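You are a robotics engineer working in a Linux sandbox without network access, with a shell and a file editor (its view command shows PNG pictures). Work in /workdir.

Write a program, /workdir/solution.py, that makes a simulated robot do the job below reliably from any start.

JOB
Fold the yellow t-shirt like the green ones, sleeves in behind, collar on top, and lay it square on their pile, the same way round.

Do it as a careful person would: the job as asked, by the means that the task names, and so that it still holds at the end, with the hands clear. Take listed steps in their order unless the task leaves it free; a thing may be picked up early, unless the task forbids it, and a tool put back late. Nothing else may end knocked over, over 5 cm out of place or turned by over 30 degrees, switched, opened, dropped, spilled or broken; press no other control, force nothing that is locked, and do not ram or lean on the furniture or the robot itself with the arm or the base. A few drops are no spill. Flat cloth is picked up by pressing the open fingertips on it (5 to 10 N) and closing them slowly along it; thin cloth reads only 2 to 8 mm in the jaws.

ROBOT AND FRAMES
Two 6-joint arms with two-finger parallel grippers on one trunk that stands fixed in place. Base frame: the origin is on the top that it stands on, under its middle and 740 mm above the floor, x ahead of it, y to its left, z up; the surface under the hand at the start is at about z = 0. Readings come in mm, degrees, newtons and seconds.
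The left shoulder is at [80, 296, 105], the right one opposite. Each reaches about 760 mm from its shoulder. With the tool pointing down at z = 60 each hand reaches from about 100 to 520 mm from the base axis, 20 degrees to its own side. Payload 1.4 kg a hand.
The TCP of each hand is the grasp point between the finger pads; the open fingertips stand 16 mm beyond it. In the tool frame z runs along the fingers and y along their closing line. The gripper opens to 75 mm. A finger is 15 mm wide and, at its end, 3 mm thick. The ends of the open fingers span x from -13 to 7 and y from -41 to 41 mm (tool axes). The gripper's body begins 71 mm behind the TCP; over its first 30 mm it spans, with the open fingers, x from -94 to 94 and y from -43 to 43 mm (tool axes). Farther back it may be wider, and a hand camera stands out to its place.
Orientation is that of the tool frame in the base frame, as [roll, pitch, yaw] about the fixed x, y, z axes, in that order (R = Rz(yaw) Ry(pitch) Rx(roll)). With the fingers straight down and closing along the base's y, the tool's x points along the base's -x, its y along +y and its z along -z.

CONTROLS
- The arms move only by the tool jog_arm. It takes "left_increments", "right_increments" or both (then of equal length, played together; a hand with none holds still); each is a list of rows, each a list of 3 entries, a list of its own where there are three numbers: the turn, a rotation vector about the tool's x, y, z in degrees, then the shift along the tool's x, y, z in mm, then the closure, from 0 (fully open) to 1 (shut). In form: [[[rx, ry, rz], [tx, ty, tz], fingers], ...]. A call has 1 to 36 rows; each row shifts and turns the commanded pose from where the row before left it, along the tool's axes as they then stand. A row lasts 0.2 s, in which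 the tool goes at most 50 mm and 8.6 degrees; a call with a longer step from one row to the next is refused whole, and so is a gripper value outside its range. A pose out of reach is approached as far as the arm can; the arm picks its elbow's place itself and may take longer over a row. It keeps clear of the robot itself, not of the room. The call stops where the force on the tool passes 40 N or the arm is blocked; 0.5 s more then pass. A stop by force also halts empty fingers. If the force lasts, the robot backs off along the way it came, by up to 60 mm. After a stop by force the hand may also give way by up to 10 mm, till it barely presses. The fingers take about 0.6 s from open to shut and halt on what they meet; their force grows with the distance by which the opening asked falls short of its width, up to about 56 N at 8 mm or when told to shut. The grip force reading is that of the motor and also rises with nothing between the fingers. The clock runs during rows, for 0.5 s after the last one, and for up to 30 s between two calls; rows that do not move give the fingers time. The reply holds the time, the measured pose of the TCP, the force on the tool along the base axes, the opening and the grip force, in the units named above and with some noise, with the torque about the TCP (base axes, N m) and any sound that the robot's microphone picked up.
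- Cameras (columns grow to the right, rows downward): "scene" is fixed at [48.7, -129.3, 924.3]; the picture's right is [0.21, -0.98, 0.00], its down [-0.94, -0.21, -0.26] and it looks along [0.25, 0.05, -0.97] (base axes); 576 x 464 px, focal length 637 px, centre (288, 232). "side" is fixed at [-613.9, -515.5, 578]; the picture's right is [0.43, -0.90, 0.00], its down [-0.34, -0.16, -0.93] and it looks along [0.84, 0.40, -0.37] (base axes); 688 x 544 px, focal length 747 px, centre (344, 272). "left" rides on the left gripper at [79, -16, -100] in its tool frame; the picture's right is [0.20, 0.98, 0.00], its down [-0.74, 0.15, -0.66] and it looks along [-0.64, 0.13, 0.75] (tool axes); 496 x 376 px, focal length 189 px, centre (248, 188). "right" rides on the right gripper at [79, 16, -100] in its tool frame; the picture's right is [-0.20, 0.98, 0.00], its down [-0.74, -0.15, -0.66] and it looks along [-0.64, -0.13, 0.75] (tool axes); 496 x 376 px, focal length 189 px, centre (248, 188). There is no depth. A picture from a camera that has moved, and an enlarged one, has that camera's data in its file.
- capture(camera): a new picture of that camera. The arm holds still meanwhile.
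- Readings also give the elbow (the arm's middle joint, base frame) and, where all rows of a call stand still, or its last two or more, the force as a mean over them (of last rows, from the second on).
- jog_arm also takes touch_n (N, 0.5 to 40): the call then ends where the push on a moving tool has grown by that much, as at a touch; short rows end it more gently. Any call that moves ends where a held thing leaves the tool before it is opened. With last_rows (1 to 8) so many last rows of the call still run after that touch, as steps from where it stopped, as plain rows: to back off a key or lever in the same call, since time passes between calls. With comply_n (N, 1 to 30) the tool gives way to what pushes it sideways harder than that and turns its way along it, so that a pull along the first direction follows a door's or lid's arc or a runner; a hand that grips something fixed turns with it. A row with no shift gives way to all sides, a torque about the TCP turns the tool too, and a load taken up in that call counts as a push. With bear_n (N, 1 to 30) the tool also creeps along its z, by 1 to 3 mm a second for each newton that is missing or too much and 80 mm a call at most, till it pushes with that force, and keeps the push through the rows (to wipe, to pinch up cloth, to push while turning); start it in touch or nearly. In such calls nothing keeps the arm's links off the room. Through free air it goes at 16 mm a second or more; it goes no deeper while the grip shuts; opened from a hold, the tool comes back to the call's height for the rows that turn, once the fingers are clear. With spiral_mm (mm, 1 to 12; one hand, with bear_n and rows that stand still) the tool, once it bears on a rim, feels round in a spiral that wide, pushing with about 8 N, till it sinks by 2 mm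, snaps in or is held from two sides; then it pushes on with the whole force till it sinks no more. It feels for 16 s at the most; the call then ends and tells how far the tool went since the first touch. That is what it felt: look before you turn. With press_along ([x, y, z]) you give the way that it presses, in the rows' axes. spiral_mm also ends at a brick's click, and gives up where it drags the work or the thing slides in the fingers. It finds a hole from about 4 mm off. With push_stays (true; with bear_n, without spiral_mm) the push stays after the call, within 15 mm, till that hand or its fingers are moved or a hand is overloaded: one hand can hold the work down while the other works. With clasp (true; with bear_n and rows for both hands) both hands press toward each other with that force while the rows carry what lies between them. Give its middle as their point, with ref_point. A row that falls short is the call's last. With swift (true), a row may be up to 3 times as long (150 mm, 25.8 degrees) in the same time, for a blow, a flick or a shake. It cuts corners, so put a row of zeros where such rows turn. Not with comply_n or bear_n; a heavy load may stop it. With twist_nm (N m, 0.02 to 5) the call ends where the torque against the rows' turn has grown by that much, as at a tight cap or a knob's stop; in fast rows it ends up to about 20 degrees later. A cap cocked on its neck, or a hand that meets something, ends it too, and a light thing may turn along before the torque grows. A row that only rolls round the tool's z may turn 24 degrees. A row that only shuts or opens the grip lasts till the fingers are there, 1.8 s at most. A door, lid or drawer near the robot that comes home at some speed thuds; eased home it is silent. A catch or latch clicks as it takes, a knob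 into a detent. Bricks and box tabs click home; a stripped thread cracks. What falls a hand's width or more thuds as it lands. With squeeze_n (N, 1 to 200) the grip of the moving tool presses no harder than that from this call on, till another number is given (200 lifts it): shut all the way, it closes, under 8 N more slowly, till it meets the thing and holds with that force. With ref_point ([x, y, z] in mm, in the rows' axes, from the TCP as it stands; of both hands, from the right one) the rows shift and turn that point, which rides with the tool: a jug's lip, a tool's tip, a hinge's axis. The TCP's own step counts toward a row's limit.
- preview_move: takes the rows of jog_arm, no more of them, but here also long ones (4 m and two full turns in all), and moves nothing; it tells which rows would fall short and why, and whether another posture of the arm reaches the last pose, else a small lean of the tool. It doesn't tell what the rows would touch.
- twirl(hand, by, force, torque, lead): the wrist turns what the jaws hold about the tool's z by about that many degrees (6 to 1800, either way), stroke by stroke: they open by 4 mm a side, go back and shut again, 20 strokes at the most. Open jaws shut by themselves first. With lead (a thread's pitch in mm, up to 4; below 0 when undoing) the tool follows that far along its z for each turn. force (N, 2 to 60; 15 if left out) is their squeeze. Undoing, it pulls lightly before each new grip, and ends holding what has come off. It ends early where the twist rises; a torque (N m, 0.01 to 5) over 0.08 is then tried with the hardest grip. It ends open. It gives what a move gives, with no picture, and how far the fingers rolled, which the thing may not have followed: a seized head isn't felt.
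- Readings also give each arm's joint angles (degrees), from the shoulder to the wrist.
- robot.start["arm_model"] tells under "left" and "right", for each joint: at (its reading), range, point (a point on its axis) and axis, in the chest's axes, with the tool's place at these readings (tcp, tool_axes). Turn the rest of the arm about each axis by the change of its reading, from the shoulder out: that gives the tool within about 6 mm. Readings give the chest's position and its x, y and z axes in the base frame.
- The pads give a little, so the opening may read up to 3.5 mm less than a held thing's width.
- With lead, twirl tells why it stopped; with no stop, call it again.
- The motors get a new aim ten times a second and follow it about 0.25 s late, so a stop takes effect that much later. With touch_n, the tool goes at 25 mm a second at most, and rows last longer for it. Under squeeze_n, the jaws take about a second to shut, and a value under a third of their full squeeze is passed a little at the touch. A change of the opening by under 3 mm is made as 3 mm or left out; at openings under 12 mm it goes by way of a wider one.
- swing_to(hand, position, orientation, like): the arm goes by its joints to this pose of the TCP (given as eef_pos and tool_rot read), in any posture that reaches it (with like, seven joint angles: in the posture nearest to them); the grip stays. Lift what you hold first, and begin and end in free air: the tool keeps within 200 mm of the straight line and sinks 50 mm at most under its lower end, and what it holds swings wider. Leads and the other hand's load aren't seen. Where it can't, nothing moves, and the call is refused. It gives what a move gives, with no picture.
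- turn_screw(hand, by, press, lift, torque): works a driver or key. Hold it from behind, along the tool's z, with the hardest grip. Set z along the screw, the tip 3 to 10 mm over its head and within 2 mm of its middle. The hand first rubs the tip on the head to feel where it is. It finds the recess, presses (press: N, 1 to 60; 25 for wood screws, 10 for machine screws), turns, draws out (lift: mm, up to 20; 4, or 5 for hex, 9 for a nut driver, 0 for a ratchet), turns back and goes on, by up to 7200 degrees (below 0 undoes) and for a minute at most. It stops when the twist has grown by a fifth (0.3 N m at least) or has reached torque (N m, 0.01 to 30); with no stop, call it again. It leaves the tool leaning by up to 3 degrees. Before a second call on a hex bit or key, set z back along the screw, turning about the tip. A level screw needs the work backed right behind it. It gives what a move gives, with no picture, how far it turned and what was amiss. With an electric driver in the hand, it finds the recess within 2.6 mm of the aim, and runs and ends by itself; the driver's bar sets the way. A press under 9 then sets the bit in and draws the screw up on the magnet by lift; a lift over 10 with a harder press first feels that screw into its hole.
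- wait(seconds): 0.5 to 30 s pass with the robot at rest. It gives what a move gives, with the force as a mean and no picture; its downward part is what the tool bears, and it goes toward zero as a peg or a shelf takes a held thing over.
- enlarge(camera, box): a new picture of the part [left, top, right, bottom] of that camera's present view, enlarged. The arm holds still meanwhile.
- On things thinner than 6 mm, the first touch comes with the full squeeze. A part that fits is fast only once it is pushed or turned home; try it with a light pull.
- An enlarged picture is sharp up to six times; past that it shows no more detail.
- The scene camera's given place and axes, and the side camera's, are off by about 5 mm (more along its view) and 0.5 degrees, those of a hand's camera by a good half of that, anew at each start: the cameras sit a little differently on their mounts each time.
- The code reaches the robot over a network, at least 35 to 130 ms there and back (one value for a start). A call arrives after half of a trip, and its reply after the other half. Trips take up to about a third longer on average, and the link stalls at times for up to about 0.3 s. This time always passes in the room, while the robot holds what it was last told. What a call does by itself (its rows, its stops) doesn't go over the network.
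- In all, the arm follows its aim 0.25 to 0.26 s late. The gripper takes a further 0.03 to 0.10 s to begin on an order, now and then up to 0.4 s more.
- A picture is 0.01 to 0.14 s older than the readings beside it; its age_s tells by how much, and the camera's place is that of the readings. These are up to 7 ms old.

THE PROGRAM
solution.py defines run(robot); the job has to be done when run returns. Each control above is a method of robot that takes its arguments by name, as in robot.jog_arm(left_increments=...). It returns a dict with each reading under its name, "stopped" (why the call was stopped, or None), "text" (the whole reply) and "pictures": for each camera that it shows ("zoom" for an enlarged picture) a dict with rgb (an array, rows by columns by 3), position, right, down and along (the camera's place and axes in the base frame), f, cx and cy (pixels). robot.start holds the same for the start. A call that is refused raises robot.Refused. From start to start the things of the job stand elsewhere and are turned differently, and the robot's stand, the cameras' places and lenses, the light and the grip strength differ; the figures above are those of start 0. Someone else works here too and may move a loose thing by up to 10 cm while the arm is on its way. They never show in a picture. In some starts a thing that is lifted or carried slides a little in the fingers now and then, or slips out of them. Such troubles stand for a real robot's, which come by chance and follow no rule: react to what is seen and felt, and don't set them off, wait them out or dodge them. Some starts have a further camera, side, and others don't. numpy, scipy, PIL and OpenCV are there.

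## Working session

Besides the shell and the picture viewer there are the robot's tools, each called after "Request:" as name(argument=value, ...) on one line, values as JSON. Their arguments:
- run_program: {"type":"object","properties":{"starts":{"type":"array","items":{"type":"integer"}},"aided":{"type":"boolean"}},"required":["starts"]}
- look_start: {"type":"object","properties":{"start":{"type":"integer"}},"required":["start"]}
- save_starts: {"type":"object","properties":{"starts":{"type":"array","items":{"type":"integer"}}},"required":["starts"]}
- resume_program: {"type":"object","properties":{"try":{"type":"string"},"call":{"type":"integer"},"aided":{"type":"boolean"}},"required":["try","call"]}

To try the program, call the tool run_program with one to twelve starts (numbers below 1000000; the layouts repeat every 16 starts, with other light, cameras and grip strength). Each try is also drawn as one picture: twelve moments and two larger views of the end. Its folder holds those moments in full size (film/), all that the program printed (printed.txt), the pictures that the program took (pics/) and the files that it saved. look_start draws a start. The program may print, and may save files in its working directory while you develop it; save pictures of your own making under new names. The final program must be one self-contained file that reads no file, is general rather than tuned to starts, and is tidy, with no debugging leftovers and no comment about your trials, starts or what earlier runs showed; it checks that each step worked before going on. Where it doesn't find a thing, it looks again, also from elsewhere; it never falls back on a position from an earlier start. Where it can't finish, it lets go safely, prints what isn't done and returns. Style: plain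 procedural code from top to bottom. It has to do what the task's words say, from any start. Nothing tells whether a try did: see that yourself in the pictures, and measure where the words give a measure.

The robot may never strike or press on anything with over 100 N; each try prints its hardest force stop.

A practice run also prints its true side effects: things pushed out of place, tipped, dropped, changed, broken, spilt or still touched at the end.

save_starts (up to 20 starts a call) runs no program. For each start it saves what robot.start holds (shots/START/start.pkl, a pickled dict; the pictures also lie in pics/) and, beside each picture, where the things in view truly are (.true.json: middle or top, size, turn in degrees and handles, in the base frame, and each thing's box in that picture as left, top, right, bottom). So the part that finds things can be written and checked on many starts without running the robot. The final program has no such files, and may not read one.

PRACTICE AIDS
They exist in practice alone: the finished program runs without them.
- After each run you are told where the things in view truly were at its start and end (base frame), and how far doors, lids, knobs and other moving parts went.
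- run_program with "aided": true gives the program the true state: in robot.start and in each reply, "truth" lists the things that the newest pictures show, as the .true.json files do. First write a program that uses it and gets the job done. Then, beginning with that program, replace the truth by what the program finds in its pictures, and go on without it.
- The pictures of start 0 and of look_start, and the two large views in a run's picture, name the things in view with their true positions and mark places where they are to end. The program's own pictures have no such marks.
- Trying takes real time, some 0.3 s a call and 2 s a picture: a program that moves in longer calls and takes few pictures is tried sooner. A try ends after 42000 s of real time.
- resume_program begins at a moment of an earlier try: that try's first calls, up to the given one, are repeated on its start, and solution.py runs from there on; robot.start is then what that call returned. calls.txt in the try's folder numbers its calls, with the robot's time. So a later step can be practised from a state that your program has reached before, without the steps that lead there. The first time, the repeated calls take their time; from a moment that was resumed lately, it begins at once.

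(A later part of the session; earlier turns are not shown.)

```bash
cd /workdir; sed -n 861,1290p solution.py
```

```text
def end_of(shirt, way):
    """The shirt's farthest end in a direction."""
    return shirt["points"][np.argmax(shirt["points"] @ way)]


def far_end(shirt, hold):
    """Of the ends that lie far from where the shirt was drawn to, the one most to the left."""
    distances = np.linalg.norm(shirt["outline"] - hold, axis=1)
    ends = shirt["outline"][(distances == ndimage.maximum_filter1d(distances, 21, mode="wrap")) & (distances > 0.78 * distances.max())]
    return ends[np.argmax(ends @ left_of(shirt["points"].mean(0) - hold))]


def by_hands(a, b):
    """Two places, each with the hand that is to take it."""
    return dict(zip(SIDE, sorted((a, b), key=lambda place: -place[1])))


def open_hem(shirt):
    """The hem's corners (hand -> corner) and the way from them to the collar, if the hem lies open; else None."""
    found, offsets = [], np.arange(-110.0, 111.0, 10.0)
    for turn in np.arange(-180.0, 180.0, 15.0):
        a, b = (end_of(shirt, toward(heading(OUT) + turn + k)) for k in (39.0, -39.0))
        if not 255.0 < np.linalg.norm(b - a) < 345.0:
            continue
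        middle, axis = 0.5 * (a + b), -left_of(unit(b - a))
        edge = edges_along(shirt["points"], middle, -left_of(axis), offsets)[:, 0]
        askew = np.abs(edges_along(shirt["points"], middle, axis, [50.0, 90.0, 130.0]) - [-153.0, 153.0])
        square = abs(turn) < 50.0 and (askew < 45.0).all() and shirt["area"] > 85000.0
        if not (np.abs(edge) < 35.0).all() or face_up(shirt) and (np.abs(frame_of(axis) @ (shirt["print"].mean(0) - middle) - CHEST) > 75.0).any():
            continue
        sewn = np.abs(edge).mean() < 18.0 and stitched(shirt, middle, axis, offsets, edge)
        if square or sewn:
            cost = np.abs(edge).mean() + 0.1 * min(abs(turn), 90.0) + (0.5 * askew.mean() if square else 130.0 - 0.25 * np.linalg.norm(b - a))
            found.append((cost - 45.0 * sewn, by_hands(a, b), axis))
    return min(found, key=lambda f: f[0])[1:] if found else None


def lies_flat(shirt):
    """The body's frame if the shirt lies spread out and face down where it can be folded, else None."""
    if shirt["area"] < 127000.0 or face_up(shirt):
        return None
    body = body_frame(shirt, -OUT)
    widths = np.diff(edges_along(shirt["points"], body["hem"], body["axis"], np.arange(40.0, 230.0, 20.0)))
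    sleeves = np.nanmax(np.abs(edges_along(shirt["points"], body["hem"], body["axis"], np.arange(250.0, 360.0, 10.0))), axis=0)
    in_place = abs(body["hem"] @ ALONG - MIDDLE) < 30.0 and abs(body["hem"] @ OUT - HEM) < 28.0 and -body["axis"] @ OUT > 0.985
    whole = 308.0 < body["width"] < 340.0 and 405.0 < body["length"] < 450.0 and (np.abs(widths - body["width"]) < 24.0).all()
    return body if in_place and whole and (sleeves > 0.5 * body["width"] + 15.0).all() else None


def take_ends(robot, shirt, ends):
    """Pinches the shirt just inside ends of it (hand -> end). False if a hand gets no hold.

    A hand that has caught several layers takes only the upper one instead, farther in."""
    inward = {h: unit(shirt["points"][np.linalg.norm(shirt["points"] - end, axis=1) < 60.0].mean(0) - end) for h, end in ends.items()}
    grips = grips_for({h: (end + 22.0 * inward[h], heading(inward[h]), 90.0) for h, end in ends.items()})
    if take_hold(robot, grips, inward) is None:
        return False
    thick = {h: changed(g, g[:2] + 18.0 * inward[h]) for h, g in grips.items() if last[h + "_finger_gap"] > 3.3}
    if thick:
        let_go(robot, gap=36.0, hands=list(thick), stay=True)
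    return not thick or take_hold(robot, thick, inward, gap=28.0) is not None


def take_loose_end(robot, shirt):
    """Pinches the loose end that lies over a heap at its deepest notch: lightly, and deeper if the hand stays empty.

    One finger is set well past the end, so that it gathers the end instead of sliding over it."""
    sides = spatial.ConvexHull(shirt["outline"]).equations
    depths = -(shirt["outline"] @ sides[:, :2].T + sides[:, 2])
    notch = np.argmax(depths.min(1))
    inward = -sides[np.argmin(depths[notch]), :2]
    line = -left_of(toward(facing("right", shirt["outline"][notch])))
    for depth, past, z in ((15.0, 13.0, 25.0), (15.0, 13.0, 19.0), (12.0, 18.0, 13.0), (12.0, 13.0, 6.0)):
        xy = shirt["outline"][notch] + depth * inward + np.copysign(past, line @ inward) * line
        grips = grips_for({"right": (xy, heading(line), 45.0)}, z)
        if grips and pinch(robot, grips, {"right": inward}, gap=62.0, clear=50.0, press=False) and holds("right"):
            if move(robot, {"right": [changed(aim["right"], z=90.0)]}) and holds("right"):
                return True
        let_go(robot, gap=40.0, hands=["right"], stay=True)
    return False


def draw_out(robot):
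    """Hangs the shirt from the right hand and lays it down long, so that its far end lies before the left hand."""
    ways = [(aim["right"][:2], max(aim["right"][2], 120.0)), (spot(235.0, 174.0), 420.0), (spot(172.0, 253.0), 510.0),
            (spot(95.0, 360.0), 490.0), (spot(371.0, -21.0), 25.0)]
    return carry(robot, {"right": [held_at("right", xy, z) for xy, z in ways]}, 260.0)


def lay_by_diagonal(robot, shirt, way):
    """Draws a crumpled shirt out by one end after another, each time by the one that hung lowest, until it lies
    at its full length. Then it is hung between these two ends and laid down. It is first taken at its end toward way."""
    ends = [end_of(shirt, toward(heading(way) + turn)) for turn in (0.0, -60.0, 60.0, -120.0, 180.0)]
    for draws_left in (2, 1, 0):
        if not holds("right"):
            if not any(take_ends(robot, shirt, {"right": end}) for end in ends) or not draw_out(robot):
                return
            shirt = look(robot)
        lengths = np.linalg.norm(shirt["outline"] - aim["right"][:2], axis=1)
        ends = [shirt["outline"][np.argmax(lengths)]]
        if lengths.max() > 424.0 or not draws_left:
            return lay_by_ends(robot, shirt, {"left": ends[0]})
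        let_go(robot, hands=["right"], stay=True)


def span():
    return np.linalg.norm(measured("left")[:2] - measured("right")[:2])


def abreast(width, *places):
    """Routes that keep the hands side by side, a width apart, through places (way out from the robot, height)."""
    return leaned_apart({h: [held_at(h, spot(MIDDLE - 0.5 * s * width, out), z) for out, z in places] for h, s in SIDE.items()})


def swung_round(routes):
    """The routes with a way into them on which the hands swing round each other instead of closing in."""
    now, then = (np.array([poses[hand][:3] for hand in SIDE]) for poses in (aim, {h: route[0] for h, route in routes.items()}))
    lines = [(ends[0] - ends[1])[:2] for ends in (now, then)]
    lead = {hand: [] for hand in SIDE}
    for s in (0.2, 0.45, 0.7):
        middle = (1.0 - s) * now.mean(0) + s * then.mean(0)
        half = 0.5 * np.linalg.norm(lines, axis=1) @ [1.0 - s, s] * toward(heading(lines[0]) + s * wrap(heading(lines[1]) - heading(lines[0])))
        for hand, side in SIDE.items():
            lead[hand].append(held_at(hand, middle[:2] + side * half, middle[2]))
    return {hand: poses + routes[hand] for hand, poses in leaned_apart(lead).items()}


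def lay_by_ends(robot, shirt, ends):
    """Takes ends of the shirt (hand -> end), hangs it taut between the hands and lays it down toward the robot."""
    if not take_ends(robot, shirt, ends):
        return
    width = np.clip(span() - 20.0, 220.0, 410.0)
    if not carry(robot, swung_round(abreast(width, (275.0, 300.0), (400.0, 380.0), (420.0, 360.0))), 240.0, rest=2):
        return
    lag = width - span()
    while width < 400.0 and width - span() < lag + 16.0:
        width += 20.0
        if not carry(robot, abreast(width, (420.0, 360.0)), 120.0):
            return
    width = min(width, span() + lag)
    routes = abreast(width, (395.0, 340.0))
    if carry(robot, {h: routes[h] + end for h, end in abreast(width - 20.0, (115.0, 22.0)).items()}, 260.0):
        let_go(robot)


def lay_by_hem(robot, corners, axis):
    """Hangs the shirt from its hem's corners (hand -> corner) and lays it down away from the robot. False if it fails."""
    inward = {h: unit(unit(corners[OTHER[h]] - corners[h]) + axis) for h in SIDE}
    held = take_hold(robot, grips_for({h: (corners[h] + 22.0 * inward[h], heading(axis), 90.0) for h in SIDE}), inward)
    if held is None or not carry(robot, swung_round(abreast(HEM_SPAN, (250.0, 400.0), (75.0, 480.0))), 260.0, rest=2):
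        return False
    routes = abreast(HEM_SPAN, (HEM - 420.0, 450.0), (HEM - 36.0, 48.0), (HEM - 16.0, 12.0))
    for hand, route in routes.items():
        hold = held[hand][0]
        for pose in route[1:]:
            pose[2] += hold[2] + max(droop_of(hand, pose) - droop_of(hand, hold), 0.0)
    if not carry(robot, routes, 260.0):
        return False
    let_go(robot, {hand: 8.0 * OUT - 12.0 * side * ALONG for hand, side in SIDE.items()})
    return True


def next_ends(shirt, lay):
    """The two ends by which a shirt that lies partly open is to be hung after a lay of some kind.

    The sleeves are sought, since the hem falls open below them."""
    left, right = (end_of(shirt, -side * ALONG - 0.4 * OUT) for side in SIDE.values())
    if lay == "hem":
        return {"left": left, "right": right}
    apex = end_of(shirt, OUT)
    near, far = sorted((left, right), key=lambda end: np.linalg.norm(end - apex))
    return by_hands(apex, near if lay != "diagonal" and np.linalg.norm(near - apex) > 245.0 else far)


def first_way(shirt, lay):
    """Toward where the end lies by which a shirt is first drawn out, after a lay of some kind.

    It comes to lie face down if the right hand ends up at its right side; each draw changes the side."""
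    if lay == "hem":
        return (-ALONG if face_up(shirt) else ALONG) - 0.4 * OUT
    return {"none": -ALONG, "diagonal": OUT}.get(lay, ALONG)


def spread_out(robot):
    """Brings the shirt to lie flat and face down. Returns how it is seen and its body's frame."""
    lays = ["none"]
    for _ in range(50):
        shirt = look(robot)
        body = lies_flat(shirt)
        if body:
            return shirt, body
        if last["time"] > PATIENCE:
            break
        stuck = lays.count("hem") > 3 or lays.count("missed") > 2 or lays[-1] == "hem" and (face_up(shirt) or shirt["area"] < 114000.0)
        hem = None if holds("right") or stuck or lays[-2:] == ["hem", "hem"] else open_hem(shirt)
        if hem:
            lays.append("hem" if lay_by_hem(robot, *hem) else "missed")
        elif len(lays) > 1 and not stuck and lays.count("ends") < (5 if shirt["area"] > 90000.0 else 2) and shirt["area"] > 60000.0:
            lay_by_ends(robot, shirt, next_ends(shirt, lays[-1]))
            lays.append("ends")
        elif shirt["area"] < 34000.0 and len(lays) < 3 and not face_up(shirt) and not holds("right") and take_loose_end(robot, shirt):
            lays.append("diagonal")
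            if draw_out(robot):
                shirt = look(robot)
                lay_by_ends(robot, shirt, {"left": far_end(shirt, aim["right"][:2])})
        else:
            lay_by_diagonal(robot, shirt, first_way(shirt, lays[-1]))
            lays = ["none", "drawn", "diagonal"]
        let_go(robot)
    raise Unfinished("the t-shirt would not spread out flat")


# ---------------------------------------------------------------- folding
# The shirt lies face down. Its sides are folded in with their sleeves, and its shoulders are then laid on its hem.

SHORT = 20.0
SLEEVE = 260.0
FLIP_SPIN = {"left": 70.0, "right": -65.0}


def crease_at(stations):
    """How far from the middle line the sides are folded: the hem stays wider than the shoulders that are to lie on it."""
    return 85.5 - 0.018 * stations


def places_on(body, stations, offsets):
    """Places at stations along the body's middle line and offsets to the left of it."""
    return body["hem"] + np.stack(np.broadcast_arrays(stations, offsets), -1) @ frame_of(body["axis"])


def side_edge(shirt, body, side, stations):
    """How far from the body's middle line the cloth ends on one side (1 left of the axis, -1 right)."""
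    return np.nan_to_num(side * edges_along(shirt["points"], body["hem"], body["axis"], stations)[:, int(side > 0)])


def hem_edge(shirt, body, offset):
    """The station at which the cloth begins, at an offset to the left of the body's middle line."""
    starts = edges_along(shirt["points"], body["hem"], -left_of(body["axis"]), np.array([-6.0, 0.0, 6.0]) - offset)[:, 0]
    return np.median(np.nan_to_num(starts))


def near_hem(shirt, body, side, more=0.0):
    """The place on one side's edge that lies a finger's width from the hem, or more: its station and its offset."""
    offset = side_edge(shirt, body, side, [28.0])[0]
    station = np.clip(hem_edge(shirt, body, side * (offset - 20.0)) + 18.0, 5.0, 60.0) + more
    return station, side_edge(shirt, body, side, [station])[0]


def on_sleeve(shirt, body, side):
    """The place on one sleeve's edge by which it takes the shoulder along: its station and its offset."""
    stations = np.arange(275.0, 345.0, 5.0)
    offsets = side_edge(shirt, body, side, stations)
    near_mast = np.maximum(140.0 - np.linalg.norm(places_on(body, stations, side * (offsets - 10.0)), axis=1), 0.0)
    best = np.argmax(offsets + 0.6 * stations - 5.0 * near_mast)
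    return stations[best], offsets[best]


def followed(body, side, before, after):
    """The body's frame, turned about the collar as far as a fold on one side has dragged the edge on the other."""
    stations, out = np.arange(20.0, 230.0, 10.0), -side * left_of(body["axis"])
    edge = places_on(body, stations, -side * side_edge(before, body, -side, stations))
    shifts = reach_past(after, edge, out) / (1.0 - stations / 460.0)
    hem = body["hem"] + (np.nanmedian(shifts) if np.isfinite(shifts).sum() > 3 else 0.0) * out
    return {**body, "hem": hem, "axis": unit(places_on(body, 460.0, 0.0) - hem)}


def draw_to_crease(robot, before, body, side, places):
    """Draws a held flap on until its fold lies on the crease; each hand minds the part of it that is nearest.

    A shoulder that stays out is brought in by drawing the sleeve toward the hem."""
    stations, out = np.arange(20.0, 380.0, 10.0), side * left_of(body["axis"])
    for first in (True, False, False):
        shirt = shirt_in(scene_picture(robot), least=0.05)
        past = np.full(len(stations), np.nan)
        if shirt:
            past = reach_past(shirt, places_on(followed(body, side, before, shirt), stations, side * crease_at(stations)), out)
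        more = {hand: np.array([SHORT * first, 0.0]) for hand in places}
        for hand, (station, _) in places.items():
            mine = past[np.isfinite(past) & (np.abs(stations - station - 20.0) < 85.0)]
            if len(mine) > 2:
                shoulder = mine[-3:].mean() - max(np.median(mine), 0.0) - 3.0 if station > SLEEVE else 0.0
                more[hand] = np.clip([1.8 * np.median(mine), 2.5 * shoulder], [-8.0, 0.0], [36.0, 22.0])
        if not first and np.max(list(more.values())) < 8.0:
            break
        routes = {h: [changed(aim[h], aim[h][:2] - more[h] @ [out, body["axis"]], aim[h][2] - 8.0 * first)] for h in places}
        if not carry(robot, routes, 80.0, rest=1):
            return False
    return True


def to_fold_in(shirt, body, side):
    """The places on one side's edge by which it has to be folded in: hand -> (station, offset)."""
    stations = np.arange(15.0, body["length"] - 30.0, 5.0)
    offsets = side_edge(shirt, body, side, stations)
    excess = offsets - crease_at(stations)
    if np.percentile(excess, 30.0) > 40.0:
        droop = droop_of("left", places_on(body, 20.0, side * (offsets[0] - 20.0)))
        return {"left": near_hem(shirt, body, side, 0.9 * droop), "right": on_sleeve(shirt, body, side)}
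    k = np.argmax(excess)
    return {"left" if stations[k] < 200.0 else "right": (stations[k], offsets[k])} if excess[k] > 20.0 else {}


def fold_in(robot, shirt, body, side, places):
    """Folds one side's edge in over the back. places: hand -> (station, offset) on that edge.

    A sleeve that is held low is also drawn toward the hem, which brings its shoulder in; the second keeps above the first.
    An edge that is pinched askew is turned as its mirror image will lie."""
    out = side * left_of(body["axis"])
    wishes = {h: (places_on(body, station, side * (offset - 20.0)), heading(out), 24.0) for h, (station, offset) in places.items()}
    held = take_hold(robot, grips_for(wishes), {hand: -out for hand in places}, dict.fromkeys(places, 20.0))
    if held is None:
        return
    routes = {}
    for hand, (station, offset) in places.items():
        hold, depth = held[hand]
        beyond, sleeve = offset - crease_at(station), station > SLEEVE
        step = -max(2.0 * (beyond - depth) - SHORT * (1.8 if sleeve else 1.0), beyond + 4.0) * out
        if sleeve:
            height = 22.0 if side_edge(shirt, body, -side, [station])[0] > 130.0 else 44.0
            routes[hand] = arc(hand, hold, step - 0.3 * max(340.0 - station, 0.0) * body["axis"], height, 0.42, 30.0)
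        else:
            askew = wrap(heading(closing_line(hand, hold, out)) - heading(out))
            routes[hand] = arc(hand, hold, step, 18.0, 0.42, 30.0, np.clip(-2.0 * askew, hold[5] - 95.0, hold[5] + 95.0))
    if carry(robot, routes, 140.0) and draw_to_crease(robot, shirt, body, side, places):
        let_go(robot, {hand: -18.0 * out for hand in places}, gap=20.0)


def fold_sides(robot, shirt, body):
    """Folds both sides with their sleeves in behind. Returns the strip as it is seen and its frame, or None if it is not straight."""
    for folds_left in range(5, -1, -1):
        side, places = max(((side, to_fold_in(shirt, body, side)) for side in (-1.0, 1.0)), key=lambda wish: len(wish[1]))
        if not places or not folds_left:
            break
        fold_in(robot, shirt, body, side, places)
        before, shirt = shirt, look(robot)
        body = followed(body, side, before, shirt)
    stations = np.arange(200.0, 370.0, 10.0)
    width = np.median(side_edge(shirt, body, -1.0, stations) + side_edge(shirt, body, 1.0, stations))
    return (shirt, body) if not places and width > FOLDED[1] - 46.0 else None


def corner_ways(axis, degrees):
    """For each hand the way out of its corner of the collar's end, so far round from the axis toward that hand."""
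    aside = -np.sign(left_of(axis) @ ALONG) * left_of(axis)
    return {hand: toward(degrees) @ [axis, side * aside] for hand, side in SIDE.items()}


def take_shoulders(robot, corners, ways):
    """Pinches the strip's two shoulders (hand -> corner), each along its way out; the left hand makes room for the right."""
    held = {}
    for hand in SIDE:
        grips = grips_for({hand: (corners[hand] - 28.0 * ways[hand], heading(ways[hand]), 0.0)}, 2.0)
        grips = grips and {hand: within_reach(hand, tipped(hand, grips[hand], ways[hand], 6.0))[0]}
        hold = take_hold(robot, grips, {hand: -ways[hand]}, {hand: 28.0}, 44.0, 2.4)
        if hold is None:
            return None
        held[hand] = hold[hand][0]
        if hand == "left" and not carry(robot, {hand: [changed(held[hand], z=20.0, tilt=50.0, lean=-8.0)]}, 200.0):
            return None
    return held


def fold_over(robot, strip, body):
    """Lifts the strip by its shoulders, which draws the hem within easy reach, and lays them on the hem's corners.

    If the shoulders have come to lie askew before, the hands make up for that.
    Returns for each hand the place on its side's edge that lies a finger's width from the hem; None if it has failed."""
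    axis, across = body["axis"], left_of(body["axis"])
    corners = {hand: end_of(strip, way) for hand, way in corner_ways(axis, 65.0).items()}
    held = take_shoulders(robot, {h: corners[h] + 10.0 * (axis + s * across) for h, s in SIDE.items()}, corner_ways(axis, 45.0))
    if held is None:
        return None

    longer = 0.4 * (held["left"] - held["right"])[:2] @ axis + 2.5 + 0.25 * np.clip(offset_for("skews"), -32.0, 32.0)

    def flipped(hand, step, z, share):
        """A hand's pose so far through the fold. The side that is held farther from the hem swings wider."""
        ahead, up = SIDE[hand] * longer * (toward(180.0 * share) - [1.0, 0.0])
        xy = held[hand][:2] + step + ahead * axis - 4.0 * SIDE[hand] * across
        return carried(hand, held[hand], xy, z + up, turn=share * FLIP_SPIN[hand])

    def routes_by(*steps):
        return leaned_apart({hand: [flipped(hand, *step) for step in steps] for hand in SIDE})

    if not carry(robot, routes_by((0.0, 40.0, 0.0), (10.0 * axis, 120.0, 0.25), (10.0 * axis, 200.0, 0.45)), 170.0):
        return None
    shirt = shirt_in(scene_picture(robot), least=0.05) or strip
    lower = {"hem": places_on(body, np.mean([hem_edge(shirt, body, offset) for offset in (-45.0, 0.0, 45.0)]), 0.0), "axis": axis}
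    stations = np.arange(15.0, 70.0, 10.0)
    middle = 0.5 * np.median(side_edge(shirt, lower, 1.0, stations) - side_edge(shirt, lower, -1.0, stations))
    step = places_on(lower, -3.0, middle + 9.0) - np.mean(list(corners.values()), axis=0)
    hems = {h: places_on(lower, *np.multiply(near_hem(shirt, lower, -s), [1.0, -s])) for h, s in SIDE.items()}
    laying = ((170.0, 200.0, 0.55), (85.0, 135.0, 0.8), (25.0, 70.0, 1.0), (0.0, 36.0, 1.0))
    if not set_down(robot, routes_by(*[(step + back * axis, z, share) for back, z, share in laying]), 170.0):
        return None
    let_go(robot, {hand: 26.0 * way for hand, way in corner_ways(-axis, 35.0).items()}, gap=20.0)
    return hems


def skew_of(shirt, box):
    """How much farther out the right shoulder of a folded shirt lies than its left."""
    ends = edges_along(shirt["points"], box["middle"], -left_of(box["axis"]), [70.0, 62.0, 54.0, -54.0, -62.0, -70.0])[:, 1]
    return np.nan_to_num(ends[:3].mean() - ends[3:].mean())


def is_neat(box):
    """Whether a shirt that lies folded on the table is of about the right size, square and fairly smooth."""
    return (np.abs(box["size"] - FOLDED + [8.0, 11.0]) < [20.0, 21.0]).all() and box["fill"] > 0.88 and box["out"] < 20.0 and box["wrinkles"] < 0.052


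def fold_up(robot, shirt, body):
    """Folds the flat shirt. Returns its box, with where in that box its hem's corners are; None if it is not neat."""
    strip = fold_sides(robot, shirt, body)
    if strip is None:
        return None
    shirt, body = strip
    for _ in range(2):
        hems = fold_over(robot, shirt, body)
        shirt = look(robot)
        box = box_of(shirt, -body["axis"])
        if box["size"][0] < body["length"] - 30.0:
            break
    if hems and box["fill"] > 0.92 and (np.abs(box["size"] - FOLDED) < 30.0).all():
        room["skews"].append(offset_for("skews") + skew_of(shirt, box) - 3.0)
    if hems is None or not is_neat(box):
        return None
    return {**box, "hems": {hand: frame_of(box["axis"]) @ (hem - box["middle"]) for hand, hem in hems.items()}}
```

```bash
cd /workdir; sed -n 1291,1712p solution.py
```

```text
# ---------------------------------------------------------------- bringing the pile within reach
# A pile that stands too far off for the left hand is slid nearer with two fingertips, and put back afterwards.
# It runs straight when it is pushed square to an edge, or by a corner along its diagonal.

FAR, NEAR = 792.0, 752.0


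def left_reach(middle, axis):
    """How far the left hand has to reach to lay a shirt on a pile that stands so."""
    return max(reach("left", middle + np.array(place) @ frame_of(axis)) for place in ((-105.0, 62.0), (75.0, 62.0)))


def push_for(middle, axis, step, lead):
    """How to slide a pile by a step, with the fingertips leading by about so many degrees: a cost and the first touch."""
    way, frame = unit(step), frame_of(axis)
    beside, line = np.outer([27.0, -27.0], left_of(way)), frame @ way + 1e-6
    a, b = middle + beside + np.outer(((-0.5 * np.sign(line) * FOLDED - beside @ frame.T) / line).max(1), way)
    leads, rolls, flips = np.array([(k, roll, flip) for k in np.arange(-35.0, 26.0, 5.0) for roll in np.arange(-18.0, 19.0, 3.0) for flip in (0.0, 180.0)]).T
    turns = Rot.from_euler("ZXY", np.stack([np.full(len(leads), heading(a - b) - 90.0), rolls, -leads], 1), degrees=True)
    axes = (turns * Rot.from_rotvec(np.outer(flips, UP), degrees=True)).as_matrix() @ DOWN
    poses = [pose_of("right", np.array([*(0.5 * (a + b) + shift), 20.0]), axes, max(opening(np.linalg.norm(a - b)), 0.0))
             for shift in (-10.0 * way, -55.0 * way, step)]
    cost = np.abs(lead - leads) + 0.15 * np.minimum(leads + 15.0, 0.0) ** 2 + 0.25 * rolls ** 2 + 0.02 * np.abs(poses[0][:, 5])
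    cost -= 20.0 * np.minimum(np.min([slack("right", some) for some in poses], axis=0), 0.0)
    return cost.min(), poses[0][np.argmin(cost)]


def steps_home(pile, home):
    """The two pushes, square to its edges, that bring the pile to its home, in their better order; and their cost."""
    steps = [way * ((home - pile["middle"]) @ way) for way in frame_of(pile["axis"])]
    steps = [step for step in steps if np.linalg.norm(step) > 14.0]
    orders = [(sum(push_for(pile["middle"] + sum(order[:k]), pile["axis"], step, 15.0)[0] for k, step in enumerate(order)), order)
              for order in (steps, steps[::-1])]
    return min(orders, key=lambda order: order[0])


def step_nearer(pile):
    """The step that brings the pile within the left hand's reach: along its diagonal, or else across, which shears it more."""
    middle, axis, found = pile["middle"], pile["axis"], []
    for degrees, cost in ((36.0, 0.0), (90.0, 150.0)):
        way = toward(heading(axis) + degrees)
        step = way * next((k for k in np.arange(20.0, 250.0, 10.0) if left_reach(middle + k * way, axis) < NEAR), 250.0)
        cost += push_for(middle, axis, step, 5.0)[0] + 3.0 * steps_home({**pile, "middle": middle + step}, middle)[0]
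        found.append((cost + 0.5 * np.linalg.norm(step), step))
    return min(found, key=lambda f: f[0])[1]


def slide_pile(robot, middle, axis, step, lead):
    """Slides the pile by a step and returns where that has put its middle.

    The fingertips feel for the table and then keep just above it, at the lowest shirt."""
    touch = push_for(middle, axis, step, lead)[1]
    axes, way = axes_of("right", touch)[0], unit(step)
    front = max(22.0 * axes[:2, 2] @ way / axes[2, 2], 0.0)
    run_up, length = front + 32.0, np.linalg.norm(step) - front

    def at(along, z, lag=0.0):
        xy = touch[:2] + along * way
        return pose_of("right", np.array([*xy, z + droop_of("right", xy)]) + lag, axes, touch[6])

    if not move(robot, {"right": route_to("right", at(-run_up, 40.0), 130.0)}, speed=300.0):
        return middle
    lag = np.append(0.5 * (aim["right"] - measured("right"))[:2], 0.0)
    move(robot, {"right": [at(-run_up, -10.0, lag)]}, speed=50.0)
    height, lag[2] = min(measured("right")[2] - at(-run_up, 0.0)[2], 10.0) + 3.0, 2.0
    stations = np.linspace(15.0 - run_up, length, int((length + run_up) / 20.0) + 1)
    for along in [-run_up, *stations]:
        if not move(robot, {"right": [at(along, height, lag)]}, speed=120.0):
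            break
        off = (at(along, height) - measured("right"))[:3]
        lag = np.clip(lag + 0.6 * off + min(off[2] + 2.0, 0.0) * UP, -22.0, 22.0)
    along = (measured("right") - touch)[:2] @ way
    move(robot, {"right": [at(along - 25.0, 30.0), at(along - 25.0, 130.0)]})
    return middle + max(along + front, 0.0) * way


# ---------------------------------------------------------------- onto the pile
# The folded shirt is hung by the corners of its collar's end and laid on the pile, crease first.

CORNER = 80.0
SET_BACK = {"left": 8.0, "right": 17.0}
STRETCH = {"left": np.array([-1.0, 13.0]), "right": np.array([1.0, -21.0])}
SIDE_SEEN = 7.0
PRINT_ASIDE = 9.0


def view_of(xy, aside=(0.0, 0.0), radius=165.0):
    """The pose from which the right hand's camera sees all round a place, as nearly from above it, or so far aside, as it can."""
    steps = np.arange(-200.0, 201.0, 40.0)
    over = xy + aside
    ranges = (over[0] + steps, over[1] + steps, np.arange(230.0, 451.0, 55.0), np.arange(15.0, 76.0, 15.0), np.arange(-45.0, 46.0, 15.0),
              np.arange(-105.0, 106.0, 35.0), (opening(14.0),))
    poses = np.stack(np.meshgrid(*ranges, indexing="ij"), -1).reshape(-1, 7)
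    axes, lens = axes_of("right", poses), room["right lens"]
    rim = np.array([[*(xy + radius * toward(a)), PILE_TOP] for a in np.arange(0.0, 360.0, 30.0)])
    pixels, depth = project(lens, (rim - poses[:, None, :3]) @ axes)
    column, row = np.abs(pixels[..., 0] - lens["cx"]), pixels[..., 1] - lens["cy"]
    seen = (depth > 50.0) & (column < lens["cx"] - 20.0) & (row > 15.0 - lens["cy"]) & (row < np.minimum(1.3 * column - 55.0, 70.0))
    sight = poses[:, :3] + axes @ lens["position"] - [*over, PILE_TOP]
    cost = 25.0 * (~seen).sum(1) + np.degrees(np.arccos(sight[:, 2] / np.linalg.norm(sight, axis=1)))
    poses = poses[np.argsort(cost + 0.02 * np.abs(poses[:, 5]) + 0.05 * np.abs(poses[:, 4]))[:10000]]
    return poses[np.argmax(slack("right", poses) >= 4.0)]


def look_from(robot, pose):
    """A picture of the right hand's camera from a pose."""
    move(robot, {"right": route_to("right", pose, 150.0)}, speed=300.0, rest=2)
    return picture_of(robot, "right")


def set_right(robot, middle, axis):
    """The pile's middle as the right hand finds it from close above the right corner of its crease, or None."""
    to_middle, found = PILE_CORNER @ frame_of(axis), None
    axes = Rot.from_euler("z", heading(axis) - 90.0, degrees=True).as_matrix() @ DOWN
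    for _ in range(3):
        pose = pose_of("right", np.array([*(middle - 0.5 * to_middle), PILE_TOP + 50.0]), axes, opening(14.0))
        corner = pile_corner(look_from(robot, tipped("right", pose, -to_middle, 25.0)), measured("right")[:3], axis)
        if corner is None or np.linalg.norm(corner + to_middle - middle) > 100.0:
            break
        found, guess, middle = corner + to_middle, middle, corner + to_middle
        if np.linalg.norm(found - guess) < 30.0:
            break
    return found


def find_pile(robot, *guesses):
    """The pile, with the pose from which it was seen from above. One that has lost its outline is found by its corner."""
    for guess in guesses + (spot(590.0, 60.0), spot(600.0, -130.0), spot(600.0, 250.0), spot(400.0, 100.0)):
        for _ in range(3):
            pose = view_of(guess)
            picture, tips = look_from(robot, pose), measured("right")[:3]
            pile = pile_in(picture, tips)
            if pile is None:
                break
            if pile["sure"] and np.linalg.norm(pile["middle"] - guess) < 70.0:
                closer = pile_in(picture, tips, set_right(robot, pile["middle"], pile["axis"]))
                return {**(closer if closer["sure"] else pile), "view": pose}
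            guess = pile["middle"]
    middle = set_right(robot, room["pile"]["middle"], room["pile"]["axis"]) if "pile" in room else None
    if middle is None:
        raise Unfinished("the pile of green t-shirts can't be seen")
    return {**room["pile"], "middle": middle, "view": view_of(middle)}


def holds_at(hand, seam, point, axis, slant):
    """Poses that hold a corner of the collar's end while the shirt trails from it at a slant; and their costs.

    seam is the line, in the tool's axes, along which the cloth leaves the fingers; it may bend about this line."""
    poses = np.array([[*point, tilt, lean, 0.0, 1.0] for tilt in np.arange(-20.0, 111.0, 4.0) for lean in np.arange(-12.0, 61.0, 4.0)])
    down, inward = -np.array([*toward(slant)[1] * axis, toward(slant)[0]]), np.array([*-SIDE[hand] * left_of(axis), 0.0])
    ahead, along = frame_of(toward(CORNER)) @ [down, inward]
    seen = along @ axes_of(hand, poses)
    poses[:, 5] = np.clip(wrap(np.degrees(np.arctan2(seen[:, 1], seen[:, 0])) - heading(seam)), -135.0, 25.0)
    poses = np.vstack([changed(np.zeros(7), spin=roll) + poses for roll in (0.0, 15.0, 30.0)])
    axes = axes_of(hand, poses)
    off = axes @ seam - along
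    cost = (off ** 2).sum(1) - axes[:, :, 2] @ (0.5 * ahead - {"left": 0.3, "right": 1.6}[hand] * UP)
    cost -= 3.0 * np.minimum(slack(hand, poses) - 1.0, 0.0)
    best = np.argsort(cost)[np.arange(30) ** 2]
    return poses[best], cost[best]


def best_pair(left, right):
    """Of poses with costs for the left hand and for the right, the best two that keep the arms apart."""
    i, j = np.indices((len(left[0]), len(right[0]))).reshape(2, -1)
    best = np.argmin(left[1][i] + right[1][j] - 0.1 * np.minimum(arms_apart(left[0][i], right[0][j]) - 32.0, 0.0))
    return {"left": left[0][i[best]], "right": right[0][j[best]]}


def laying_routes(held, box, pile):
    """Routes that hang the folded shirt from its collar's end, and lay it on the pile, crease first.

    The crease is set down a little beyond its place and drawn there, so that the shirt lies taut.
    If the shirt has been laid on this pile before, the aim makes up for how far it has missed."""
    miss = offset_for("misses")
    axis, middle = toward(heading(pile["axis"]) - miss[2]), pile["middle"] + ([3.0, 8.0] - miss[:2]) @ frame_of(pile["axis"])
    places = {h: frame_of(box["axis"]) @ (hold[:2] - box["middle"]) + STRETCH[h] for h, hold in held.items()}
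    length = 0.5 * (box["size"][0] + places["left"][0] + places["right"][0])
    longer = 0.5 * (places["left"][0] - places["right"][0])
    farthest = max(reach("left", middle + (places["left"] - [back, 0.0]) @ frame_of(axis)) for back in (0.0, length))
    beyond = np.array([-12.0, 11.0]) @ frame_of(axis)
    middle = middle - np.clip(farthest - 780.0, 0.0, 14.0) * toward(facing("left", middle))
    turn, low, high = wrap(heading(axis) - heading(box["axis"])), PILE_TOP + 30.0, PILE_TOP + length + 25.0
    ways = corner_ways(box["axis"], CORNER)
    seams = {h: -SIDE[h] * left_of(ways[h]) @ axes_of(h, hold)[0, :2] for h, hold in held.items()}

    def step(at, way, back, z, slant):
        choices = []
        for hand, side in SIDE.items():
            up, ahead = side * longer * (toward(slant) - [0.0, 1.0])
            xy = at + (places[hand] + [ahead - back, 0.0]) @ frame_of(way)
            choices.append(holds_at(hand, seams[hand], [*xy, max(z + up, low + 0.45 * droop_of(hand, xy))], way, slant))
        return best_pair(*choices)

    pairs = [{h: changed(hold, z=24.0) for h, hold in held.items()}, step(box["middle"], box["axis"], 35.0, 100.0, 45.0),
             step(box["middle"], box["axis"], 120.0, 175.0, 0.0)]
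    pairs += [step((1.0 - s) * box["middle"] + s * (middle + beyond), toward(heading(box["axis"]) + s * turn), back, high, 0.0)
              for s, back in ((0.0, 150.0), (0.5, 150.0), (1.0, length + 6.0))]
    pairs += [step(middle + share * beyond, axis, share * length, low + rise * (high - low), slant)
              for share, rise, slant in ((1.01, 0.82, 0.0), (0.57, 0.52, 25.0), (0.19, 0.16, 60.0), (0.0, 0.0, 80.0))]
    return {h: [pair[h] for pair in pairs] for h in SIDE}


def take_pack(robot, pack):
    """Pinches the folded shirt at the two corners where its shoulders lie on its hem. Returns the holds, or None.

    With the hands leaned outward, their outer fingers scoop up the lowest layer too."""
    axis, ways = pack["axis"], corner_ways(pack["axis"], CORNER)
    frame, grips, depths = {"hem": pack["middle"], "axis": axis}, {}, {}
    for hand, side in SIDE.items():
        hem = pack["hems"][hand]
        station = np.clip(hem[0], 0.5 * pack["size"][0] - 68.0, 0.5 * pack["size"][0] - 35.0) - SET_BACK[hand]
        edge = side_edge(pack, frame, side, [station])[0]
        depths[hand] = np.clip(edge - side * hem[1] + 32.0, 36.0, 48.0)
        grip = grips_for({hand: (places_on(frame, station, side * edge) - depths[hand] * ways[hand], heading(ways[hand]), 0.0)}, 2.0)
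        if grip is None:
            return None
        grips[hand] = [tipped(hand, grip[hand], ways[hand], 16.0)]
    grips = {h: route[0] for h, route in leaned_apart(grips, 30.0).items()}
    held = take_hold(robot, grips, {h: -way for h, way in ways.items()}, depths, max(depths.values()) + 16.0, 4.0, -8.0 * axis)
    return held and {h: hold for h, (hold, _) in held.items()}


def lay_on_pile(robot, pack, pile):
    """Carries the folded shirt to the pile and lays it down there. False if the hands lose it or get no hold."""
    shirt = look(robot)
    pack = {**pack, **shirt, **box_of(shirt, pack["axis"])}
    held = take_pack(robot, pack)
    if held is None:
        return False
    routes = laying_routes(held, pack, pile)
    if not carry(robot, {h: route[:3] for h, route in routes.items()}, 200.0):
        return False
    if not carry(robot, {h: route[3:6] for h, route in routes.items()}, 200.0, rest=1):
        return False
    if not set_down(robot, {h: route[6:] for h, route in routes.items()}, 150.0):
        return False
    away = {"left": -40.0 * toward(facing("left", aim["left"])), "right": 14.0 * corner_ways(pile["axis"], CORNER)["right"]}
    let_go(robot, away, gap=28.0, stay=True)
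    let_go(robot, hands=["left"])
    return True


def shirt_on(robot, pile):
    """The yellow shirt with its box, and how far the green shows beyond that, as seen from above the pile; or None."""
    picture = drooped(look_from(robot, pile["view"]), measured("right")[:3], pile["droop"])
    shirt = shirt_in(picture, PILE_TOP + 16.0)
    if shirt is None:
        return None
    box, (colours, shown) = box_of(shirt, pile["axis"]), sample(picture, GRID, PILE_TOP)
    green = ndimage.binary_opening(np.logical_and(*green_mask(colours, shown & on_table(GRID))))
    green &= ndimage.binary_propagation(shirt["mask"], mask=green | ndimage.binary_dilation(shirt["mask"], iterations=6))
    beyond = (np.abs((GRID[green] - box["middle"]) @ frame_of(box["axis"]).T) - 0.5 * box["size"]).max(1)
    return {**shirt, **box, "green": np.sort(np.append(np.zeros(80), beyond))[-80]}


def sticks_out(robot, pile):
    """Whether anything of the shirt hangs out on the pile's right side, which the view from above hides."""
    frame = frame_of(pile["axis"])
    view = view_of(pile["middle"] + np.array([0.0, -70.0]) @ frame, np.array([-60.0, -160.0]) @ frame, 120.0)
    shirt = shirt_in(look_from(robot, view), PILE_TOP + 16.0)
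    if shirt is None:
        return False
    stations = np.arange(-140.0, 141.0, 4.0)
    edge = -edges_along(shirt["points"], pile["middle"], pile["axis"], stations)[:, 0]
    stations, edge = stations[np.isfinite(edge)], edge[np.isfinite(edge)]
    if len(edge) < 20:
        return False
    slope = np.clip(np.median((edge[15:] - edge[:-15]) / 60.0), -0.2, 0.2)
    bulge = edge - slope * stations - np.median(edge - slope * stations)
    return bulge.max() > 17.0


def miss_of(shirt, pile):
    """How far the shirt lies from the pile's middle, toward the collar and to the left, and by how much it is turned."""
    return np.append(frame_of(pile["axis"]) @ (shirt["middle"] - pile["middle"]), wrap(heading(shirt["axis"]) - heading(pile["axis"])))


def from_print(shirt):
    """How far the shirt's middle lies from its print, toward the collar and to the left."""
    return frame_of(shirt["axis"]) @ (shirt["middle"] - shirt["print"].mean(0)) if face_up(shirt) else np.zeros(2)


def fault_of(shirt, pile, margin):
    """What is wrong with the way the shirt lies on the pile, or None. The margin loosens the limits by so many mm."""
    if shirt is None or np.linalg.norm(shirt["middle"] - pile["middle"]) > 100.0:
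        return "the t-shirt is not on the pile"
    edges = np.percentile((shirt["points"] - pile["middle"]) @ frame_of(pile["axis"]).T, [0.1, 99.9], axis=0)
    turn, to_collar = abs(miss_of(shirt, pile)[2]), from_print(shirt)
    if to_collar[0] < 10.0 or turn > 20.0:
        return "the t-shirt is not the same way round as the others"
    if (shirt["size"] < FOLDED - [20.0, 14.0] - margin).any() or (edges[1] - edges[0] > FOLDED + [19.0, 19.0 + SIDE_SEEN] + margin).any():
        return "the t-shirt is not folded to the size of the others"
    if shirt["fill"] < 0.92 - 0.01 * margin or shirt["out"] > 13.0 + 0.5 * margin or shirt["wrinkles"] > 0.0358 + 0.001 * margin:
        return "the t-shirt is not folded neatly"
    if abs(to_collar[1] - PRINT_ASIDE) > 18.0 + margin:
        return "the t-shirt's collar is not in the middle"
    if (np.abs(np.abs(edges) - 0.5 * FOLDED) > 20.0 + margin).any() or turn > 7.0 + 0.3 * margin or shirt["green"] > 22.0 + margin:
        return "the t-shirt does not lie square on the pile"
    return None


def take_off(robot, shirt, pile):
    """Lifts the shirt off the pile, as far as it lies on it, and draws it out on the table."""
    local = (shirt["points"] - pile["middle"]) @ frame_of(pile["axis"]).T
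    inside = ndimage.binary_erosion(shirt["mask"], iterations=10)[shirt["mask"]]
    above = inside & (np.abs(local) < 0.5 * FOLDED - 35.0).all(1)
    if above.any():
        xy = shirt["points"][above][np.argmax(local[above] @ [1.0, 1.0])]
        grips = grips_for({"right": (xy, facing("right", xy) + 90.0, 45.0)}, PILE_TOP + 10.0)
        if take_hold(robot, grips, {"right": -pile["axis"]}) and carry(robot, {"right": [held_at("right", xy, 400.0)]}, 200.0):
            draw_out(robot)


def bring_near(robot):
    """Finds the pile and, if the left hand can't reach over it, slides it nearer. Returns it as it stands then."""
    pile = room["pile"] = find_pile(robot, *([room["pile"]["middle"]] if "pile" in room else []))
    room.setdefault("home", pile)
    for _ in range(3):
        if left_reach(pile["middle"], pile["axis"]) > FAR:
            room["pile"] = {**pile, "middle": slide_pile(robot, pile["middle"], pile["axis"], step_nearer(pile), 5.0)}
            pile = room["pile"] = find_pile(robot, room["pile"]["middle"])
    let_go(robot)
    return pile


def from_home():
    return np.linalg.norm(room["pile"]["middle"] - room["home"]["middle"]) if "home" in room else 0.0


def put_back(robot, shirt):
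    """Slides the pile back to where it stood. A shirt that lies neatly on it shows where it gets to, and is returned as seen there."""
    home = room["home"]
    for tolerance in (24.0, 36.0, 42.0):
        if from_home() < tolerance:
            break
        pile, middle, before = room["pile"], room["pile"]["middle"], shirt
        for step in steps_home(pile, home["middle"])[1]:
            middle = slide_pile(robot, middle, pile["axis"], step, 20.0)
        room["pile"] = {**home, "middle": middle, "axis": pile["axis"]}
        shirt = before and shirt_on(robot, room["pile"])
        if shirt:
            room["pile"]["middle"] = pile["middle"] + shirt["middle"] - before["middle"]
            room["pile"]["axis"] = toward(heading(pile["axis"]) + heading(shirt["axis"]) - heading(before["axis"]))
    return shirt


def in_the_way():
    """Whether the pile has been slid to where the shirt's sleeve comes to lie when it is spread out."""
    return from_home() > 24.0 and (room["pile"]["middle"] + PILE_CORNER @ frame_of(room["pile"]["axis"])) @ ALONG < MIDDLE + 210.0


def stack_up(robot, pack):
    """Puts the folded shirt on the pile, and the pile back in its place if it lies well.

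    Returns the shirt as it is seen then, and what is wrong with it. It is judged more strictly while much time is left."""
    pile = bring_near(robot)
    if not lay_on_pile(robot, pack, pile):
        let_go(robot)
    shirt, margin = shirt_on(robot, pile), np.interp(last["time"] / PATIENCE, [0.15, 0.75], [0.0, 6.0])
    fault = fault_of(shirt, pile, margin)
    if fault is None and sticks_out(robot, pile):
        fault = "a part of the t-shirt sticks out"
    if fault is None:
        moved = put_back(robot, shirt)
        # Wrinkles shade differently in another light, so they are not judged again.
        return moved, fault_of(moved and {**moved, "wrinkles": shirt["wrinkles"]}, room["pile"], margin + 14.0)
    if shirt and shirt["fill"] > 0.9 and from_print(shirt)[0] > 8.0 and (np.abs(miss_of(shirt, pile)) < [35.0, 35.0, 14.0]).all():
        room["misses"].append(offset_for("misses") + miss_of(shirt, pile))
    return shirt, fault


# ---------------------------------------------------------------- the job

def get_ready(robot):
    """Takes in how the arms and the cameras stand, and clears the view of the table."""
    last.update(robot.start)
    room.clear()
    room.update(misses=[np.zeros(3)], skews=[0.0])
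    for hand in SIDE:
        aim[hand] = measured(hand)
    pictures = robot.start["pictures"]
    room["scene error"] = scene_error(pictures["scene"])
    axes, picture = axes_of("right", aim["right"])[0], pictures["right"]
    room["right lens"] = {**picture, "position": (np.asarray(picture["position"], float) - aim["right"][:3]) @ axes,
                          **{k: np.asarray(picture[k], float) @ axes for k in ("right", "down", "along")}}
    let_go(robot)


def do_job(robot):
    """Spreads, folds and stacks the shirt; begins again from the table while the result is not neat."""
    while True:
        pack = fold_up(robot, *spread_out(robot))
        shirt, fault = stack_up(robot, pack) if pack else (None, "the t-shirt is not folded neatly on the table")
        if fault is None:
            return
        if last["time"] > PATIENCE - 300.0:
            raise Unfinished(fault)
        print(f"Beginning again at {last['time']:.0f} s: {fault}")
        if in_the_way():
            put_back(robot, None)
            shirt = shirt and shirt_on(robot, room["pile"])
        if shirt:
            take_off(robot, shirt, room["pile"])
        if not holds("right"):
            let_go(robot)


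def run(robot):
    get_ready(robot)
    try:
        do_job(robot)
        print("The t-shirt lies folded on the pile.")
    except Unfinished as why:
        print("Not done:", why)
        let_go(robot)
        if "home" in room:
            put_back(robot, None)
    if from_home() > 48.0:
        print("Not done: the pile is not back in its place")
    let_go(robot)
```

```bash
cd /workdir; python - <<'E'
import ast, builtins, symtable, re
src=open('solution.py').read()
t=symtable.symtable(src,'s','exec')
top={s.get_name() for s in t.get_symbols() if s.is_assigned() or s.is_imported() or s.is_namespace()}
def walk(tb):
    for s in tb.get_symbols():
        if s.is_global() and s.is_referenced() and s.get_name() not in top and not hasattr(builtins,s.get_name()):
            print('undefined',s.get_name(),'in',tb.get_name())
    for c in tb.get_children(): walk(c)
walk(t)
for n in sorted(top):
    if len(re.findall(r'\b'+n+r'\b',src))<2: print('unused',n)
print('open(' in src, 'truth' in src)
E
ls runs | grep -E "start4(1[2-9]|2[0-3])"
```

```text
unused run
False False
```

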